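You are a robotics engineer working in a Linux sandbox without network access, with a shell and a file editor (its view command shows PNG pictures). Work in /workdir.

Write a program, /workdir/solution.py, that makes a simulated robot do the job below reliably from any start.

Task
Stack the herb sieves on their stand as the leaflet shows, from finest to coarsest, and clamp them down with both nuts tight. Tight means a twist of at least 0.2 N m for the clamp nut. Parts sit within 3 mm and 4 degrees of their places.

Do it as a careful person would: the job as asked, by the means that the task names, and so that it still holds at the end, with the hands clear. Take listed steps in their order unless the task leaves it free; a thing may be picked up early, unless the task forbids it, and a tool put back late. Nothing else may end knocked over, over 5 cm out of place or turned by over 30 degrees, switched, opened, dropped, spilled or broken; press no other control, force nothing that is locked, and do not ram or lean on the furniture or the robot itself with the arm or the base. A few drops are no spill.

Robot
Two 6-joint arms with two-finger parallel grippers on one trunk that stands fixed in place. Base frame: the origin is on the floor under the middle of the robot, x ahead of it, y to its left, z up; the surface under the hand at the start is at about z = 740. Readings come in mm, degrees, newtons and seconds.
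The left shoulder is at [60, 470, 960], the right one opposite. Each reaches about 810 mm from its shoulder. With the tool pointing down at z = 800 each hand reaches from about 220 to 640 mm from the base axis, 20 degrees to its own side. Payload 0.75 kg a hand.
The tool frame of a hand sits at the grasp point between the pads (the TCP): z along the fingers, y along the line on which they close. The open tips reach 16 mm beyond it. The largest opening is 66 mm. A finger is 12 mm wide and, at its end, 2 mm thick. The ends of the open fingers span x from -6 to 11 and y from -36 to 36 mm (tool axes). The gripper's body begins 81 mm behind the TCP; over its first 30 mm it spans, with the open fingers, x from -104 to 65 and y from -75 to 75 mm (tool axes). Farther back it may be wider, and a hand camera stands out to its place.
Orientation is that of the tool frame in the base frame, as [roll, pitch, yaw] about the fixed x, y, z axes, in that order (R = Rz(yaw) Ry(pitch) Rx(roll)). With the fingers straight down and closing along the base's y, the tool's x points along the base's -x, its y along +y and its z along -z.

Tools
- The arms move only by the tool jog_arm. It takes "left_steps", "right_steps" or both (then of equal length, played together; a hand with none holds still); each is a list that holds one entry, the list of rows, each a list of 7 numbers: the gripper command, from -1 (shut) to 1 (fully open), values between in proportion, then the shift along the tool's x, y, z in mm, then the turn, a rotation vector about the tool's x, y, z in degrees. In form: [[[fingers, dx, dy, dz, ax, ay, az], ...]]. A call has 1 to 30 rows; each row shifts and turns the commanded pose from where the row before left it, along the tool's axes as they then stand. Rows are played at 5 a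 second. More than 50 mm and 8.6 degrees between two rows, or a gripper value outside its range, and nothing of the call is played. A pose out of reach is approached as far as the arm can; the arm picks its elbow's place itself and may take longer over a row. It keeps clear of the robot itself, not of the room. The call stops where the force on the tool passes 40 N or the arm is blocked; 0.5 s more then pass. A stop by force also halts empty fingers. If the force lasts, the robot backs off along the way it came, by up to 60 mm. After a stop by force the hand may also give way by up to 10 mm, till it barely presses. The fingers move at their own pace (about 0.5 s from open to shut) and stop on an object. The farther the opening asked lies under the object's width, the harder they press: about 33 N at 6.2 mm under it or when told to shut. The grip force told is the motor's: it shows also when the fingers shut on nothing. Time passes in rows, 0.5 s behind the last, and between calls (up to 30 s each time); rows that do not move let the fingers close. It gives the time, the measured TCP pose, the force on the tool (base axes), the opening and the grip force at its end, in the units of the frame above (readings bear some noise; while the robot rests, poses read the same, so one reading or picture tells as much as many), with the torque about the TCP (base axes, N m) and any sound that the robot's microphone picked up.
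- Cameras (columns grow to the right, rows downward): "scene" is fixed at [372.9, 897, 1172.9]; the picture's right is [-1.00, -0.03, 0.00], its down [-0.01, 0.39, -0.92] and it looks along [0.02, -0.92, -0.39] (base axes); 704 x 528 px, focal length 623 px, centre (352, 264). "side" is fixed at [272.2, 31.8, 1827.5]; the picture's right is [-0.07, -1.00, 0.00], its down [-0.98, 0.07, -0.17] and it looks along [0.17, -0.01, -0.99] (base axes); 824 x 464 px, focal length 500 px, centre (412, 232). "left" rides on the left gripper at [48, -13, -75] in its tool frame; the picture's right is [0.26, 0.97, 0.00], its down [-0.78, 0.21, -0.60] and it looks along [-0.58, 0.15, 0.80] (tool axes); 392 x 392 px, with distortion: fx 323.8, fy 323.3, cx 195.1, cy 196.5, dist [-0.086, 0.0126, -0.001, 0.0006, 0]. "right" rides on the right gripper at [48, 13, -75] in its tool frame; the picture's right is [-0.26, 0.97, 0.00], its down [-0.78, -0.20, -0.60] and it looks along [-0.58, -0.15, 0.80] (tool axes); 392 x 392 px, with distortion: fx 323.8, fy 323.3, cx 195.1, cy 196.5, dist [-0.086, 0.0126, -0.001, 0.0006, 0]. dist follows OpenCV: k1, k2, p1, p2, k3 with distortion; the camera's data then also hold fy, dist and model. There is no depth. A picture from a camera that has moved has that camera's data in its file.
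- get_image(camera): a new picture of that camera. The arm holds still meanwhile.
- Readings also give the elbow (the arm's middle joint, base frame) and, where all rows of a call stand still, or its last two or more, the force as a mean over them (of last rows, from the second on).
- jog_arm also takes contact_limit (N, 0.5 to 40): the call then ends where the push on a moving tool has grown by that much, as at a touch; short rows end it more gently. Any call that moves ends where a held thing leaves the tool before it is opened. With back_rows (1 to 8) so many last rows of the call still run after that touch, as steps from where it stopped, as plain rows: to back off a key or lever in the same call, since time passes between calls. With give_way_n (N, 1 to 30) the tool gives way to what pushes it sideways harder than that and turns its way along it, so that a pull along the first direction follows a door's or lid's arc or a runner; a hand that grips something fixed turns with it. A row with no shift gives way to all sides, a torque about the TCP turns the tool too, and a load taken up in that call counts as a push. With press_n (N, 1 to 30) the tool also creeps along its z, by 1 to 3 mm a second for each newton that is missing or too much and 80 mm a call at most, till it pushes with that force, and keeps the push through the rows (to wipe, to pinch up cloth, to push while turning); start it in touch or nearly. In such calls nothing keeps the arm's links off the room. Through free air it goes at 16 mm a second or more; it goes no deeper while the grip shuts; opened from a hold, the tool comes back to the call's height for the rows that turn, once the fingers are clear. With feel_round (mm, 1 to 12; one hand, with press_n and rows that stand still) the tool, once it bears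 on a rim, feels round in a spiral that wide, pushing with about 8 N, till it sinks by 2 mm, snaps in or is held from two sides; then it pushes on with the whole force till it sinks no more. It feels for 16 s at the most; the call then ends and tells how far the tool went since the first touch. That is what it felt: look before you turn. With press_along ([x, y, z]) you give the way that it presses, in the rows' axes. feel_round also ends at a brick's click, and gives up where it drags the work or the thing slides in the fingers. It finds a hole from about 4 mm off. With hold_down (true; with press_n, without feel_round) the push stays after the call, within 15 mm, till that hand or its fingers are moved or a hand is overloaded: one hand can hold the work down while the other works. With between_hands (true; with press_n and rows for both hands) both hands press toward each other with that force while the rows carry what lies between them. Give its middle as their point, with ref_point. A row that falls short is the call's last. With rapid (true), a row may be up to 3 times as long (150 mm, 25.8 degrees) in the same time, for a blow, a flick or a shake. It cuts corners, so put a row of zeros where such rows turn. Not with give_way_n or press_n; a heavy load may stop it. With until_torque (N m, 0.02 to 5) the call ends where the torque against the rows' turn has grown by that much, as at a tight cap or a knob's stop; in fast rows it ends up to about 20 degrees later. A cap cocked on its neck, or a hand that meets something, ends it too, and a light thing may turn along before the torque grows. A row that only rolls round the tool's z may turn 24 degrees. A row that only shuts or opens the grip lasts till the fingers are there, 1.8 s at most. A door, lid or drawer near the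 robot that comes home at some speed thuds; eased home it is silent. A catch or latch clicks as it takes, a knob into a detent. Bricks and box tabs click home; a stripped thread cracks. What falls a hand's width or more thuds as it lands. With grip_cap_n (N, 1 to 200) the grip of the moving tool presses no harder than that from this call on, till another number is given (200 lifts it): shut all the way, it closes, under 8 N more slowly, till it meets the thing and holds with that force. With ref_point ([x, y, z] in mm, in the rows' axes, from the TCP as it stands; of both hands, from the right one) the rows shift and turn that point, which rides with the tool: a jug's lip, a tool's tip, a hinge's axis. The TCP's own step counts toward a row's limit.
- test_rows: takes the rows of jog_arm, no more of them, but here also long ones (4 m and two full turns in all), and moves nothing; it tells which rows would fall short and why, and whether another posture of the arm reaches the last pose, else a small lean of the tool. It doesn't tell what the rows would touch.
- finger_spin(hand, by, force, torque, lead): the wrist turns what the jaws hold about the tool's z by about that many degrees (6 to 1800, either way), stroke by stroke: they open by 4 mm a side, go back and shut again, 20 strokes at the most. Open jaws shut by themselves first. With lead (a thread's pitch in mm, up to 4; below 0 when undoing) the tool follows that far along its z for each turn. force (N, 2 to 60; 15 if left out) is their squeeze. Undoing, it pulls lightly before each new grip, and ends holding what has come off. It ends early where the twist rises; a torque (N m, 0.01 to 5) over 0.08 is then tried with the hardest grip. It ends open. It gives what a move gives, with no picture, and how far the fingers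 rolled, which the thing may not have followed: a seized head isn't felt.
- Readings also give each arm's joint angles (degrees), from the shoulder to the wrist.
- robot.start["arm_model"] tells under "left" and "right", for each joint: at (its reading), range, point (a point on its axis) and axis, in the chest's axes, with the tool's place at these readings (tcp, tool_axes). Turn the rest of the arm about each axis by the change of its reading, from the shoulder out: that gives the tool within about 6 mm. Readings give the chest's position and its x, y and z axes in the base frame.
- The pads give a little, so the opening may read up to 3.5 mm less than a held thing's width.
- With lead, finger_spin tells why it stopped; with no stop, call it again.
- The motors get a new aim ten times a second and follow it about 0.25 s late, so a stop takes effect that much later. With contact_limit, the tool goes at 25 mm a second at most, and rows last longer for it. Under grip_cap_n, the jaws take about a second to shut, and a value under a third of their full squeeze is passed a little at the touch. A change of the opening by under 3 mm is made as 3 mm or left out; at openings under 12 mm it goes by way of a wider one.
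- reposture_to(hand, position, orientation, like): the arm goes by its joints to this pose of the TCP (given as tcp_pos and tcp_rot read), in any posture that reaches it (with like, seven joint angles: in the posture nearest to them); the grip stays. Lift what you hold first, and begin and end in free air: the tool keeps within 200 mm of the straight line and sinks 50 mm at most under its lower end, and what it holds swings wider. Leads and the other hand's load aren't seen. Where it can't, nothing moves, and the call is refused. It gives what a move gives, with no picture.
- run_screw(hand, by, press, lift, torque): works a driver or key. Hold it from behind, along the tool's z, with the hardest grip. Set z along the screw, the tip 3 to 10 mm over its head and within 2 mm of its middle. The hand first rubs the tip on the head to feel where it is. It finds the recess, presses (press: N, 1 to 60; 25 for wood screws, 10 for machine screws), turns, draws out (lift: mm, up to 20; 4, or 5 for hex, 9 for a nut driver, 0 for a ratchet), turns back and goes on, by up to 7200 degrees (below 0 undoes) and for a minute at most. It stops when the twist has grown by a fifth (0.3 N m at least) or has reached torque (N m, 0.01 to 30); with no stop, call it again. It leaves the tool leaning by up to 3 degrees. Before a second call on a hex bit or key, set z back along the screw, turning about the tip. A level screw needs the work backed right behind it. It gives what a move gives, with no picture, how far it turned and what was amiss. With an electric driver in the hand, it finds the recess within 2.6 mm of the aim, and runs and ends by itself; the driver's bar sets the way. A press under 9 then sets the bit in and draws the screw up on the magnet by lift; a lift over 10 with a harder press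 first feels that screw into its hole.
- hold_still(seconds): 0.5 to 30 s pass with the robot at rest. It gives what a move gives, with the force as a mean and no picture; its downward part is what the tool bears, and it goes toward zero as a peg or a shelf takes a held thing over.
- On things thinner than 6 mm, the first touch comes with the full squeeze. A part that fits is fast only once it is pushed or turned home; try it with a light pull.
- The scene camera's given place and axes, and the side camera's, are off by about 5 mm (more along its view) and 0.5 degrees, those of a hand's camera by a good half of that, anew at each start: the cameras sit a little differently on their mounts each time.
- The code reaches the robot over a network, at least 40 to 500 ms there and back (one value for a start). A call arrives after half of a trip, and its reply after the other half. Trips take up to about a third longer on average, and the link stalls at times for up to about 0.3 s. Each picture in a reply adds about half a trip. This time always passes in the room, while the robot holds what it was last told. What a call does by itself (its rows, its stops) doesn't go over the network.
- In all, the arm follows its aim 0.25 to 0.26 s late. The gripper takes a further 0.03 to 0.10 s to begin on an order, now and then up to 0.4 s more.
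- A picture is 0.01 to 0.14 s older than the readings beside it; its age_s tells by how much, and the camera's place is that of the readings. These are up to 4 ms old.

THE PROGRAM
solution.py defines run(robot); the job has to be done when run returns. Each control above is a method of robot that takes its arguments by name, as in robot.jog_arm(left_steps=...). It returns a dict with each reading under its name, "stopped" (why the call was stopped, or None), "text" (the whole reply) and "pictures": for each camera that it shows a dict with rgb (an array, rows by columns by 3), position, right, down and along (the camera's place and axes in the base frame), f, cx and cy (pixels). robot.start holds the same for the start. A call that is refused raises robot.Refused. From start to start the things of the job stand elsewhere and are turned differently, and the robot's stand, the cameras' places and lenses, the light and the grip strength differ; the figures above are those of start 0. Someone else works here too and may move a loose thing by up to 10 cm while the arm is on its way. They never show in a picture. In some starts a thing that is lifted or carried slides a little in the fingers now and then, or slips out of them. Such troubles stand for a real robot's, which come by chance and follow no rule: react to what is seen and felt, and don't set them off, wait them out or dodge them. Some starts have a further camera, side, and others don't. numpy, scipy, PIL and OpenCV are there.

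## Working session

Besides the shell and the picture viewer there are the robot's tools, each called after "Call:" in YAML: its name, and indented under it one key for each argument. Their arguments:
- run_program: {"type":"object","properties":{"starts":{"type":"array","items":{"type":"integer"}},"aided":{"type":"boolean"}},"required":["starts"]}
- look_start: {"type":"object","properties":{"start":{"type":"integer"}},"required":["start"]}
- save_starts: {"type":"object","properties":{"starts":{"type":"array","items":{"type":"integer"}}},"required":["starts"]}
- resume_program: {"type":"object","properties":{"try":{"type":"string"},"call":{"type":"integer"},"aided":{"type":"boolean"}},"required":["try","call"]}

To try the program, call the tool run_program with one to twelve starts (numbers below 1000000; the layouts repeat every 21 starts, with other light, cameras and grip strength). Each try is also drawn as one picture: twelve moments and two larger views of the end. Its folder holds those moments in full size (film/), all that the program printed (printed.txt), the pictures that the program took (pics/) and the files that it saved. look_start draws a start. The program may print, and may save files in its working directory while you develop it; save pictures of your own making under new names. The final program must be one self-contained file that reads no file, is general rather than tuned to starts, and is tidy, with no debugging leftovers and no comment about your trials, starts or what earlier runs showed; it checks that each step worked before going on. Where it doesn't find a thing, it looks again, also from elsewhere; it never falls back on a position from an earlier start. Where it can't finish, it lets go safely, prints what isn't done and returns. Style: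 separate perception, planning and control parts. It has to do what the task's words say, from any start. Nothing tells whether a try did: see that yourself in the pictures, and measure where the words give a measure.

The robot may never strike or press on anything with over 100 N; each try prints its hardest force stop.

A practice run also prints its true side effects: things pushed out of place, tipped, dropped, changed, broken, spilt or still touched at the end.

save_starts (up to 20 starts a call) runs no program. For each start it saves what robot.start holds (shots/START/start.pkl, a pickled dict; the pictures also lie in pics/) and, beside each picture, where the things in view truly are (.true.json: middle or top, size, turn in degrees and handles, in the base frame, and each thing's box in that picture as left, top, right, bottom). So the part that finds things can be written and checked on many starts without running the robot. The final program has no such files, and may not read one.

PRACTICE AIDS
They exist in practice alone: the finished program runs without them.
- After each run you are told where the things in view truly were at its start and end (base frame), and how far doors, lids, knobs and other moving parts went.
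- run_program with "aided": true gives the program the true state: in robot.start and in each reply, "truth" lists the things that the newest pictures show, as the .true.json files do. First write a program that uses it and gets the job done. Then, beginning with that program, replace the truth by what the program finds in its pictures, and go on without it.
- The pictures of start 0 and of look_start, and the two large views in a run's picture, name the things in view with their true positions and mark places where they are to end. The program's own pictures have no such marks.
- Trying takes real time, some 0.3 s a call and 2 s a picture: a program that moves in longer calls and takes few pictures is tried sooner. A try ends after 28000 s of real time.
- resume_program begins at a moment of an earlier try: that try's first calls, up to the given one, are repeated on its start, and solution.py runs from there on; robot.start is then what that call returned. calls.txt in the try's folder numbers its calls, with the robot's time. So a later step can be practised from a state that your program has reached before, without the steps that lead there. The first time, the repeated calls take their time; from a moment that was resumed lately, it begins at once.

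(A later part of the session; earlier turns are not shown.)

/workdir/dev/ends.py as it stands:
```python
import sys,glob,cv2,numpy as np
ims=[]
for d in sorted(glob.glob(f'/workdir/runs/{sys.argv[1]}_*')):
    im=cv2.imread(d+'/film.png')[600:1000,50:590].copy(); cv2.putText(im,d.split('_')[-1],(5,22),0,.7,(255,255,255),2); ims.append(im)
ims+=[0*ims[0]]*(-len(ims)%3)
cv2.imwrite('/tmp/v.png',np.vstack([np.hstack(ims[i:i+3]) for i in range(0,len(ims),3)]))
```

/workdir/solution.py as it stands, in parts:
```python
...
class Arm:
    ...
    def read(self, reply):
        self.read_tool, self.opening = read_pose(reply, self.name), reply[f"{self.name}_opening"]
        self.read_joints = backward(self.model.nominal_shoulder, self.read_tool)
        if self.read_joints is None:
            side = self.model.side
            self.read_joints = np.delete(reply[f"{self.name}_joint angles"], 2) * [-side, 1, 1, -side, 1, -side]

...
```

Call:
run_program:
  starts: [140,141,142,143,144,145]

```text
start 140: the program ran to its end; ended at 1566 s after 855 calls; force stops 0; side effects: none; picture: runs/051_start140/film.png
truly, at the start (base frame, mm): catch pan middle [406.0, -278.0, 753.0], turned -20.0 degrees; green sieve middle [412.0, 110.0, 753.0], turned -119.0 degrees; red sieve middle [617.0, 374.0, 753.0], turned -67.0 degrees; blue sieve middle [581.0, -209.0, 753.0], turned 60.0 degrees; yellow sieve middle [555.0, 164.0, 753.0], turned -69.0 degrees; purple sieve middle [694.0, 141.0, 753.0], turned 71.0 degrees; orange sieve middle [417.0, -146.0, 753.0], turned -157.0 degrees; sieve lid middle [629.0, -335.0, 753.0], turned -34.0 degrees; clamp bar middle [285.0, 41.0, 755.0], turned 59.0 degrees; clamp nut middle [470.0, 269.0, 749.0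], turned 126.0 degrees; clamp nut middle [505.0, -496.0, 749.0], turned 146.0 degrees; sieve stand middle [570.0, -20.0, 847.0], turned -90.0 degrees; leaflet middle [824.0, -267.0, 873.0], turned -91.0 degrees
truly, at the end (base frame, mm): catch pan middle [564.0, -15.0, 772.0], turned 39.0 degrees; green sieve middle [564.0, -16.0, 791.0], turned -145.0 degrees; red sieve middle [564.0, -16.0, 810.0], turned -125.0 degrees; blue sieve middle [564.0, -15.0, 829.0], turned 80.0 degrees; yellow sieve middle [563.0, -16.0, 848.0], turned -98.0 degrees; purple sieve middle [564.0, -16.0, 867.0], turned 84.0 degrees; orange sieve middle [564.0, -16.0, 886.0], turned 120.0 degrees; sieve lid middle [564.0, -17.0, 905.0], turned 11.0 degrees; clamp bar middle [564.0, -16.0, 917.0], turned 88.0 degrees; clamp nut middle [566.0, 49.0, 942.0], turned -7.0 degrees; clamp nut middle [562.0, -79.0, 942.0], turned 161.0 degrees
The sieves are stacked and clamped.

start 141: the program ran to its end; ended at 1440 s after 807 calls; force stops 0; side effects: none; picture: runs/051_start141/film.png
truly, at the start (base frame, mm): catch pan middle [354.0, -198.0, 753.0], turned 88.0 degrees; green sieve middle [676.0, 290.0, 753.0], turned 166.0 degrees; red sieve middle [273.0, 324.0, 753.0], turned 47.0 degrees; blue sieve middle [290.0, -301.0, 753.0], turned 93.0 degrees; yellow sieve middle [403.0, 408.0, 753.0], turned 107.0 degrees; purple sieve middle [612.0, -103.0, 753.0], turned -15.0 degrees; orange sieve middle [387.0, 12.0, 753.0], turned -32.0 degrees; sieve lid middle [586.0, -238.0, 753.0], turned -148.0 degrees; clamp bar middle [414.0, 243.0, 755.0], turned -41.0 degrees; clamp nut middle [643.0, 181.0, 749.0], turned -124.0 degrees; clamp nut middle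 [461.0, -161.0, 749.0], turned 130.0 degrees; sieve stand middle [520.0, 80.0, 847.0], turned -90.0 degrees
truly, at the end (base frame, mm): catch pan middle [512.0, 78.0, 772.0], turned 147.0 degrees; green sieve middle [512.0, 78.0, 791.0], turned 124.0 degrees; red sieve middle [513.0, 78.0, 810.0], turned -75.0 degrees; blue sieve middle [513.0, 79.0, 829.0], turned -154.0 degrees; yellow sieve middle [513.0, 79.0, 848.0], turned 35.0 degrees; purple sieve middle [513.0, 79.0, 867.0], turned -37.0 degrees; orange sieve middle [513.0, 79.0, 886.0], turned -37.0 degrees; sieve lid middle [512.0, 78.0, 905.0], turned -105.0 degrees; clamp bar middle [513.0, 77.0, 917.0], turned -92.0 degrees; clamp nut middle [514.0, 142.0, 942.0], turned 56.0 degrees; clamp nut middle [512.0, 14.0, 942.0], turned 173.0 degrees
The sieves are stacked and clamped.

start 142: the program ran to its end; ended at 1509 s after 875 calls; force stops 0; side effects: none; picture: runs/051_start142/film.png
truly, at the start (base frame, mm): catch pan middle [281.0, -346.0, 753.0], turned 3.0 degrees; green sieve middle [323.0, 106.0, 753.0], turned -148.0 degrees; red sieve middle [454.0, 191.0, 753.0], turned 104.0 degrees; blue sieve middle [523.0, -139.0, 753.0], turned 84.0 degrees; yellow sieve middle [681.0, 380.0, 753.0], turned -40.0 degrees; purple sieve middle [660.0, 89.0, 753.0], turned -103.0 degrees; orange sieve middle [363.0, -176.0, 753.0], turned -37.0 degrees; sieve lid middle [523.0, -254.0, 753.0], turned 125.0 degrees; clamp bar middle [679.0, 232.0, 755.0], turned 22.0 degrees; clamp nut middle [512.0, 391.0, 749.0], turned -51.0 degrees; clamp nut middle [379.0, -283.0, 749.0], turned -40.0 degrees; sieve stand middle [520.0, 30.0, 847.0], turned -90.0 degrees
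truly, at the end (base frame, mm): catch pan middle [513.0, 29.0, 772.0], turned 126.0 degrees; green sieve middle [512.0, 29.0, 791.0], turned 150.0 degrees; red sieve middle [512.0, 30.0, 810.0], turned 47.0 degrees; blue sieve middle [512.0, 31.0, 829.0], turned 111.0 degrees; yellow sieve middle [513.0, 31.0, 848.0], turned -59.0 degrees; purple sieve middle [513.0, 32.0, 867.0], turned -90.0 degrees; orange sieve middle [513.0, 31.0, 886.0], turned -1.0 degrees; sieve lid middle [512.0, 31.0, 905.0], turned 162.0 degrees; clamp bar middle [512.0, 31.0, 917.0], turned -91.0 degrees; clamp nut middle [513.0, 94.0, 942.0], turned 172.0 degrees; clamp nut middle [511.0, -34.0, 942.0], turned 10.0 degrees
Trying again, because the lid has moved.
Trying again, because a move was stopped: stopped in row 1 (right hand): the held thing left the tool; the commanded pose is now the measured one.
The sieves are stacked and clamped.

start 143: the program ran to its end; ended at 1364 s after 845 calls; force stops 0; side effects: none; picture: runs/051_start143/film.png
truly, at the start (base frame, mm): catch pan middle [517.0, -334.0, 753.0], turned -136.0 degrees; green sieve middle [354.0, 234.0, 753.0], turned 7.0 degrees; red sieve middle [486.0, 233.0, 753.0], turned -85.0 degrees; blue sieve middle [610.0, -175.0, 753.0], turned -78.0 degrees; yellow sieve middle [612.0, 318.0, 753.0], turned 163.0 degrees; purple sieve middle [654.0, 150.0, 753.0], turned -165.0 degrees; orange sieve middle [313.0, 74.0, 753.0], turned 27.0 degrees; sieve lid middle [389.0, -142.0, 753.0], turned 48.0 degrees; clamp bar middle [431.0, 71.0, 755.0], turned -90.0 degrees; clamp nut middle [379.0, 406.0, 749.0], turned 121.0 degrees; clamp nut middle [368.0, -353.0, 749.0], turned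 152.0 degrees; sieve stand middle [520.0, 30.0, 847.0], turned -90.0 degrees
truly, at the end (base frame, mm): catch pan middle [513.0, 27.0, 772.0], turned -59.0 degrees; green sieve middle [513.0, 27.0, 791.0], turned -9.0 degrees; red sieve middle [513.0, 27.0, 810.0], turned -146.0 degrees; blue sieve middle [513.0, 27.0, 829.0], turned -92.0 degrees; yellow sieve middle [514.0, 27.0, 848.0], turned 108.0 degrees; purple sieve middle [514.0, 28.0, 867.0], turned -147.0 degrees; orange sieve middle [514.0, 27.0, 886.0], turned -71.0 degrees; sieve lid middle [514.0, 27.0, 905.0], turned 60.0 degrees; clamp bar middle [514.0, 28.0, 917.0], turned -88.0 degrees; clamp nut middle [511.0, 92.0, 942.0], turned -7.0 degrees; clamp nut middle [514.0, -36.0, 942.0], turned -155.0 degrees
Trying again, because a move was stopped: stopped in row 5 (right hand): the held thing left the tool; the commanded pose is now the measured one.
The sieves are stacked and clamped.

start 144: the program ran to its end; ended at 1569 s after 902 calls; force stops 0; side effects: none; picture: runs/051_start144/film.png
truly, at the start (base frame, mm): catch pan middle [618.0, -395.0, 753.0], turned -170.0 degrees; green sieve middle [752.0, 349.0, 753.0], turned 98.0 degrees; red sieve middle [566.0, 371.0, 753.0], turned -152.0 degrees; blue sieve middle [678.0, -134.0, 753.0], turned -70.0 degrees; yellow sieve middle [374.0, 55.0, 753.0], turned -105.0 degrees; purple sieve middle [705.0, 206.0, 753.0], turned 21.0 degrees; orange sieve middle [399.0, -61.0, 753.0], turned -100.0 degrees; sieve lid middle [599.0, -266.0, 753.0], turned 96.0 degrees; clamp bar middle [459.0, 214.0, 755.0], turned 73.0 degrees; clamp nut middle [551.0, 212.0, 749.0], turned 47.0 degrees; clamp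 nut middle [597.0, -190.0, 749.0], turned -77.0 degrees; sieve stand middle [620.0, 30.0, 847.0], turned -90.0 degrees
truly, at the end (base frame, mm): catch pan middle [606.0, 21.0, 772.0], turned -100.0 degrees; green sieve middle [607.0, 21.0, 791.0], turned 87.0 degrees; red sieve middle [607.0, 22.0, 810.0], turned 124.0 degrees; blue sieve middle [607.0, 22.0, 829.0], turned -92.0 degrees; yellow sieve middle [607.0, 21.0, 848.0], turned -145.0 degrees; purple sieve middle [607.0, 22.0, 867.0], turned 24.0 degrees; orange sieve middle [606.0, 22.0, 886.0], turned -85.0 degrees; sieve lid middle [607.0, 21.0, 905.0], turned 75.0 degrees; clamp bar middle [607.0, 19.0, 917.0], turned 88.0 degrees; clamp nut middle [609.0, 84.0, 942.0], turned -38.0 degrees; clamp nut middle [604.0, -44.0, 942.0], turned -157.0 degrees
Trying again, because the lid has moved.
The sieves are stacked and clamped.

start 145: the program ran to its end; ended at 1515 s after 852 calls; force stops 0; side effects: none; picture: runs/051_start145/film.png
truly, at the start (base frame, mm): catch pan middle [507.0, -269.0, 753.0], turned 120.0 degrees; green sieve middle [496.0, 182.0, 753.0], turned -90.0 degrees; red sieve middle [271.0, 324.0, 753.0], turned -133.0 degrees; blue sieve middle [541.0, -139.0, 753.0], turned 117.0 degrees; yellow sieve middle [599.0, 347.0, 753.0], turned -37.0 degrees; purple sieve middle [655.0, 201.0, 753.0], turned -16.0 degrees; orange sieve middle [381.0, 99.0, 753.0], turned 165.0 degrees; sieve lid middle [375.0, -369.0, 753.0], turned 165.0 degrees; clamp bar middle [316.0, -60.0, 755.0], turned 162.0 degrees; clamp nut middle [487.0, 367.0, 749.0], turned -149.0 degrees; clamp nut middle [297.0, -137.0, 749.0], turned -84.0 degrees; sieve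 stand middle [520.0, 30.0, 847.0], turned -90.0 degrees
truly, at the end (base frame, mm): catch pan middle [514.0, 31.0, 772.0], turned -178.0 degrees; green sieve middle [515.0, 31.0, 791.0], turned -148.0 degrees; red sieve middle [515.0, 30.0, 810.0], turned 99.0 degrees; blue sieve middle [515.0, 31.0, 829.0], turned 123.0 degrees; yellow sieve middle [515.0, 31.0, 848.0], turned -111.0 degrees; purple sieve middle [515.0, 31.0, 867.0], turned -18.0 degrees; orange sieve middle [515.0, 31.0, 886.0], turned 147.0 degrees; sieve lid middle [514.0, 31.0, 905.0], turned 147.0 degrees; clamp bar middle [515.0, 30.0, 917.0], turned -91.0 degrees; clamp nut middle [515.0, 94.0, 942.0], turned 72.0 degrees; clamp nut middle [513.0, -34.0, 942.0], turned -18.0 degrees
The sieves are stacked and clamped.
```

```bash
cd /workdir; cmp solution.py dev/final_v4.txt && echo same; python3 dev/ends.py 051; cp /tmp/v.png /tmp/ends51.png
```

```text
same
```

View /tmp/ends51.png

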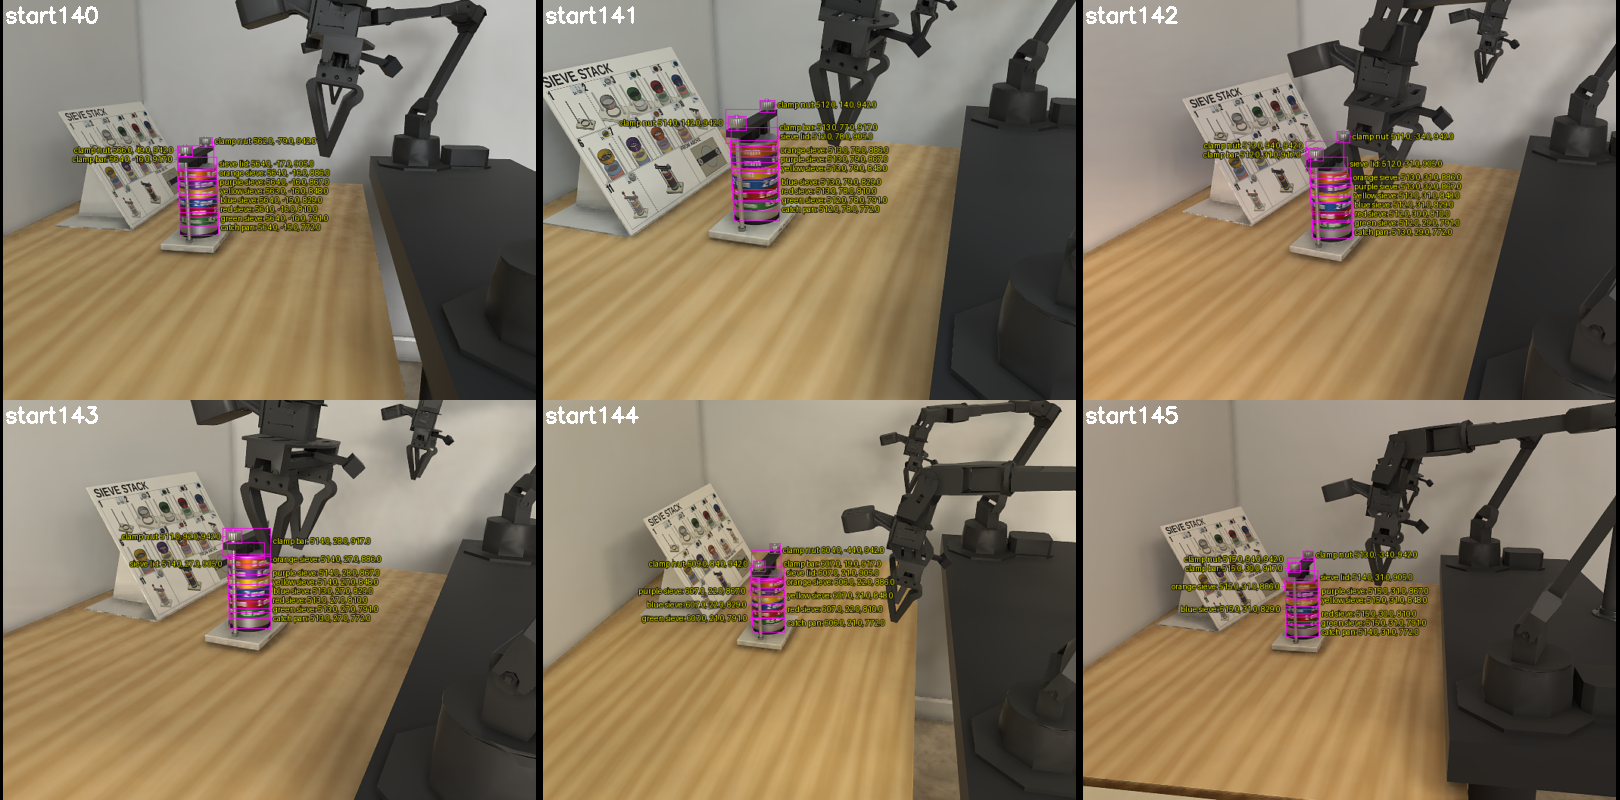

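Call:
run_program:
  starts: [146,147,148,149,150]

```text
start 146: the program ran to its end; ended at 1414 s after 831 calls; force stops 0; side effects: none; picture: runs/052_start146/film.png
truly, at the start (base frame, mm): catch pan middle [388.0, -134.0, 753.0], turned 84.0 degrees; green sieve middle [441.0, 173.0, 753.0], turned -101.0 degrees; red sieve middle [385.0, 286.0, 753.0], turned 94.0 degrees; blue sieve middle [641.0, -133.0, 753.0], turned -84.0 degrees; yellow sieve middle [623.0, 350.0, 753.0], turned -71.0 degrees; purple sieve middle [629.0, 185.0, 753.0], turned -80.0 degrees; orange sieve middle [532.0, -162.0, 753.0], turned -87.0 degrees; sieve lid middle [670.0, -253.0, 753.0], turned 71.0 degrees; clamp bar middle [471.0, 13.0, 755.0], turned 99.0 degrees; clamp nut middle [336.0, 58.0, 749.0], turned -121.0 degrees; clamp nut middle [508.0, -332.0, 749.0], turned 137.0 degrees; sieve stand middle [570.0, 30.0, 847.0], turned -90.0 degrees
truly, at the end (base frame, mm): catch pan middle [562.0, 29.0, 772.0], turned 65.0 degrees; green sieve middle [563.0, 29.0, 791.0], turned -141.0 degrees; red sieve middle [563.0, 28.0, 810.0], turned 37.0 degrees; blue sieve middle [563.0, 27.0, 829.0], turned -92.0 degrees; yellow sieve middle [563.0, 27.0, 848.0], turned -106.0 degrees; purple sieve middle [563.0, 27.0, 867.0], turned -81.0 degrees; orange sieve middle [563.0, 27.0, 886.0], turned -56.0 degrees; sieve lid middle [563.0, 27.0, 905.0], turned 124.0 degrees; clamp bar middle [563.0, 27.0, 917.0], turned 89.0 degrees; clamp nut middle [563.0, 92.0, 942.0], turned 86.0 degrees; clamp nut middle [562.0, -36.0, 942.0], turned 168.0 degrees
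The sieves are stacked and clamped.

start 147: the program ran to its end; ended at 1479 s after 788 calls; force stops 0; side effects: none; picture: runs/052_start147/film.png
truly, at the start (base frame, mm): catch pan middle [496.0, -302.0, 753.0], turned 66.0 degrees; green sieve middle [645.0, 239.0, 753.0], turned 104.0 degrees; red sieve middle [387.0, 265.0, 753.0], turned 95.0 degrees; blue sieve middle [617.0, -189.0, 753.0], turned -161.0 degrees; yellow sieve middle [562.0, 388.0, 753.0], turned -147.0 degrees; purple sieve middle [579.0, 124.0, 753.0], turned -97.0 degrees; orange sieve middle [500.0, -180.0, 753.0], turned -90.0 degrees; sieve lid middle [386.0, -121.0, 753.0], turned 40.0 degrees; clamp bar middle [383.0, 93.0, 755.0], turned -170.0 degrees; clamp nut middle [506.0, 255.0, 749.0], turned -75.0 degrees; clamp nut middle [542.0, -394.0, 749.0], turned -166.0 degrees; sieve stand middle [570.0, -20.0, 847.0], turned -90.0 degrees
truly, at the end (base frame, mm): catch pan middle [560.0, -16.0, 772.0], turned 140.0 degrees; green sieve middle [560.0, -15.0, 791.0], turned 66.0 degrees; red sieve middle [560.0, -16.0, 810.0], turned 36.0 degrees; blue sieve middle [560.0, -16.0, 829.0], turned -177.0 degrees; yellow sieve middle [560.0, -16.0, 848.0], turned 133.0 degrees; purple sieve middle [560.0, -16.0, 867.0], turned -72.0 degrees; orange sieve middle [560.0, -16.0, 886.0], turned -64.0 degrees; sieve lid middle [560.0, -15.0, 905.0], turned 50.0 degrees; clamp bar middle [560.0, -16.0, 917.0], turned 92.0 degrees; clamp nut middle [557.0, 47.0, 942.0], turned 174.0 degrees; clamp nut middle [561.0, -81.0, 942.0], turned -99.0 degrees
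The sieves are stacked and clamped.

start 148: the program ran to its end; ended at 1600 s after 845 calls; force stops 0; side effects: none; picture: runs/052_start148/film.png
truly, at the start (base frame, mm): catch pan middle [348.0, -248.0, 753.0], turned -172.0 degrees; green sieve middle [355.0, 24.0, 753.0], turned -48.0 degrees; red sieve middle [337.0, 168.0, 753.0], turned -49.0 degrees; blue sieve middle [650.0, -183.0, 753.0], turned -166.0 degrees; yellow sieve middle [727.0, 233.0, 753.0], turned 84.0 degrees; purple sieve middle [621.0, 154.0, 753.0], turned -174.0 degrees; orange sieve middle [349.0, -382.0, 753.0], turned -34.0 degrees; sieve lid middle [626.0, -299.0, 753.0], turned -92.0 degrees; clamp bar middle [372.0, -132.0, 755.0], turned 155.0 degrees; clamp nut middle [515.0, 354.0, 749.0], turned -29.0 degrees; clamp nut middle [572.0, -428.0, 749.0], turned -87.0 degrees; sieve stand middle [570.0, -20.0, 847.0], turned -90.0 degrees
truly, at the end (base frame, mm): catch pan middle [560.0, -12.0, 772.0], turned -122.0 degrees; green sieve middle [560.0, -12.0, 791.0], turned -120.0 degrees; red sieve middle [561.0, -13.0, 810.0], turned -113.0 degrees; blue sieve middle [561.0, -12.0, 829.0], turned -162.0 degrees; yellow sieve middle [560.0, -13.0, 848.0], turned 81.0 degrees; purple sieve middle [561.0, -13.0, 867.0], turned -166.0 degrees; orange sieve middle [561.0, -13.0, 886.0], turned 55.0 degrees; sieve lid middle [562.0, -12.0, 905.0], turned -39.0 degrees; clamp bar middle [561.0, -13.0, 917.0], turned 89.0 degrees; clamp nut middle [561.0, 52.0, 942.0], turned -153.0 degrees; clamp nut middle [559.0, -76.0, 942.0], turned -53.0 degrees
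Trying again, because the left hand does not hold the red.
The sieves are stacked and clamped.

start 149: the program ran to its end; ended at 1463 s after 859 calls; force stops 0; side effects: none; picture: runs/052_start149/film.png
truly, at the start (base frame, mm): catch pan middle [324.0, -124.0, 753.0], turned -150.0 degrees; green sieve middle [320.0, 238.0, 753.0], turned 168.0 degrees; red sieve middle [412.0, 426.0, 753.0], turned 42.0 degrees; blue sieve middle [434.0, -393.0, 753.0], turned 66.0 degrees; yellow sieve middle [641.0, 330.0, 753.0], turned -109.0 degrees; purple sieve middle [674.0, 194.0, 753.0], turned -169.0 degrees; orange sieve middle [321.0, 56.0, 753.0], turned 58.0 degrees; sieve lid middle [591.0, -227.0, 753.0], turned 108.0 degrees; clamp bar middle [420.0, 71.0, 755.0], turned -88.0 degrees; clamp nut middle [523.0, 320.0, 749.0], turned -60.0 degrees; clamp nut middle [610.0, 84.0, 749.0], turned 88.0 degrees; sieve stand middle [520.0, 80.0, 847.0], turned -90.0 degrees
truly, at the end (base frame, mm): catch pan middle [509.0, 73.0, 772.0], turned -112.0 degrees; green sieve middle [509.0, 73.0, 791.0], turned 95.0 degrees; red sieve middle [509.0, 73.0, 810.0], turned -27.0 degrees; blue sieve middle [510.0, 72.0, 829.0], turned 145.0 degrees; yellow sieve middle [510.0, 73.0, 848.0], turned -126.0 degrees; purple sieve middle [510.0, 73.0, 867.0], turned -160.0 degrees; orange sieve middle [510.0, 72.0, 886.0], turned 30.0 degrees; sieve lid middle [510.0, 71.0, 905.0], turned 143.0 degrees; clamp bar middle [510.0, 72.0, 917.0], turned -90.0 degrees; clamp nut middle [509.0, 136.0, 942.0], turned -177.0 degrees; clamp nut middle [509.0, 8.0, 942.0], turned 110.0 degrees
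The sieves are stacked and clamped.

start 150: the program ran to its end; ended at 1531 s after 859 calls; force stops 0; side effects: none; picture: runs/052_start150/film.png
truly, at the start (base frame, mm): catch pan middle [268.0, -20.0, 753.0], turned 38.0 degrees; green sieve middle [448.0, 277.0, 753.0], turned -3.0 degrees; red sieve middle [406.0, 509.0, 753.0], turned 54.0 degrees; blue sieve middle [427.0, -260.0, 753.0], turned 122.0 degrees; yellow sieve middle [600.0, 322.0, 753.0], turned 144.0 degrees; purple sieve middle [577.0, 193.0, 753.0], turned 126.0 degrees; orange sieve middle [558.0, -143.0, 753.0], turned 123.0 degrees; sieve lid middle [583.0, -400.0, 753.0], turned -37.0 degrees; clamp bar middle [411.0, 57.0, 755.0], turned -103.0 degrees; clamp nut middle [372.0, 287.0, 749.0], turned 84.0 degrees; clamp nut middle [284.0, -270.0, 749.0], turned 71.0 degrees; sieve stand middle [520.0, 30.0, 847.0], turned -90.0 degrees
truly, at the end (base frame, mm): catch pan middle [518.0, 28.0, 772.0], turned 128.0 degrees; green sieve middle [518.0, 28.0, 791.0], turned -40.0 degrees; red sieve middle [518.0, 28.0, 810.0], turned -40.0 degrees; blue sieve middle [518.0, 29.0, 829.0], turned 179.0 degrees; yellow sieve middle [519.0, 28.0, 848.0], turned 77.0 degrees; purple sieve middle [519.0, 27.0, 867.0], turned 83.0 degrees; orange sieve middle [520.0, 27.0, 886.0], turned 152.0 degrees; sieve lid middle [520.0, 27.0, 905.0], turned 41.0 degrees; clamp bar middle [518.0, 29.0, 917.0], turned 92.0 degrees; clamp nut middle [515.0, 92.0, 942.0], turned -29.0 degrees; clamp nut middle [519.0, -36.0, 942.0], turned 161.0 degrees
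Trying again, because the lid does not show over the stand.
Trying again, because the bar has moved.
The sieves are stacked and clamped.
```

```bash
cd /workdir; cmp solution.py dev/final_v4.txt && echo same; python3 dev/ends.py 052; cp /tmp/v.png /tmp/ends52.png
```

```text
same
```

View /tmp/ends52.png

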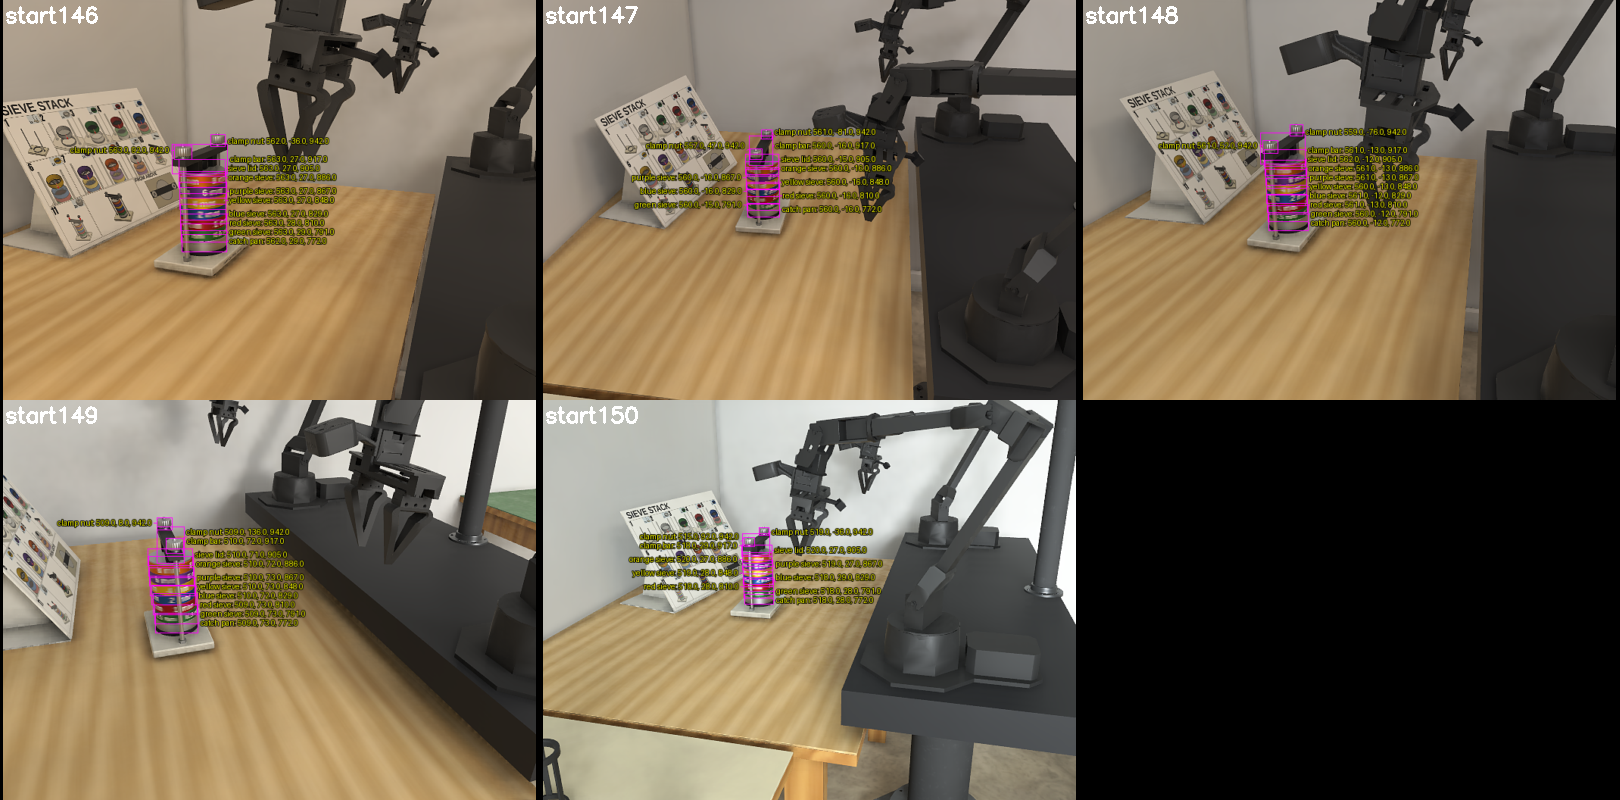

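```bash
cd /workdir && cmp solution.py dev/final_v4.txt && echo "identical to validated version" && python3 -c "import ast;ast.parse(open('solution.py').read());print('parses')" && wc -l solution.py && grep -n -i -E "open\(|imwrite|imread|pickle|truth|np\.save|np\.load" solution.py | head
```

```text
identical to validated version
parses
2516 solution.py
```

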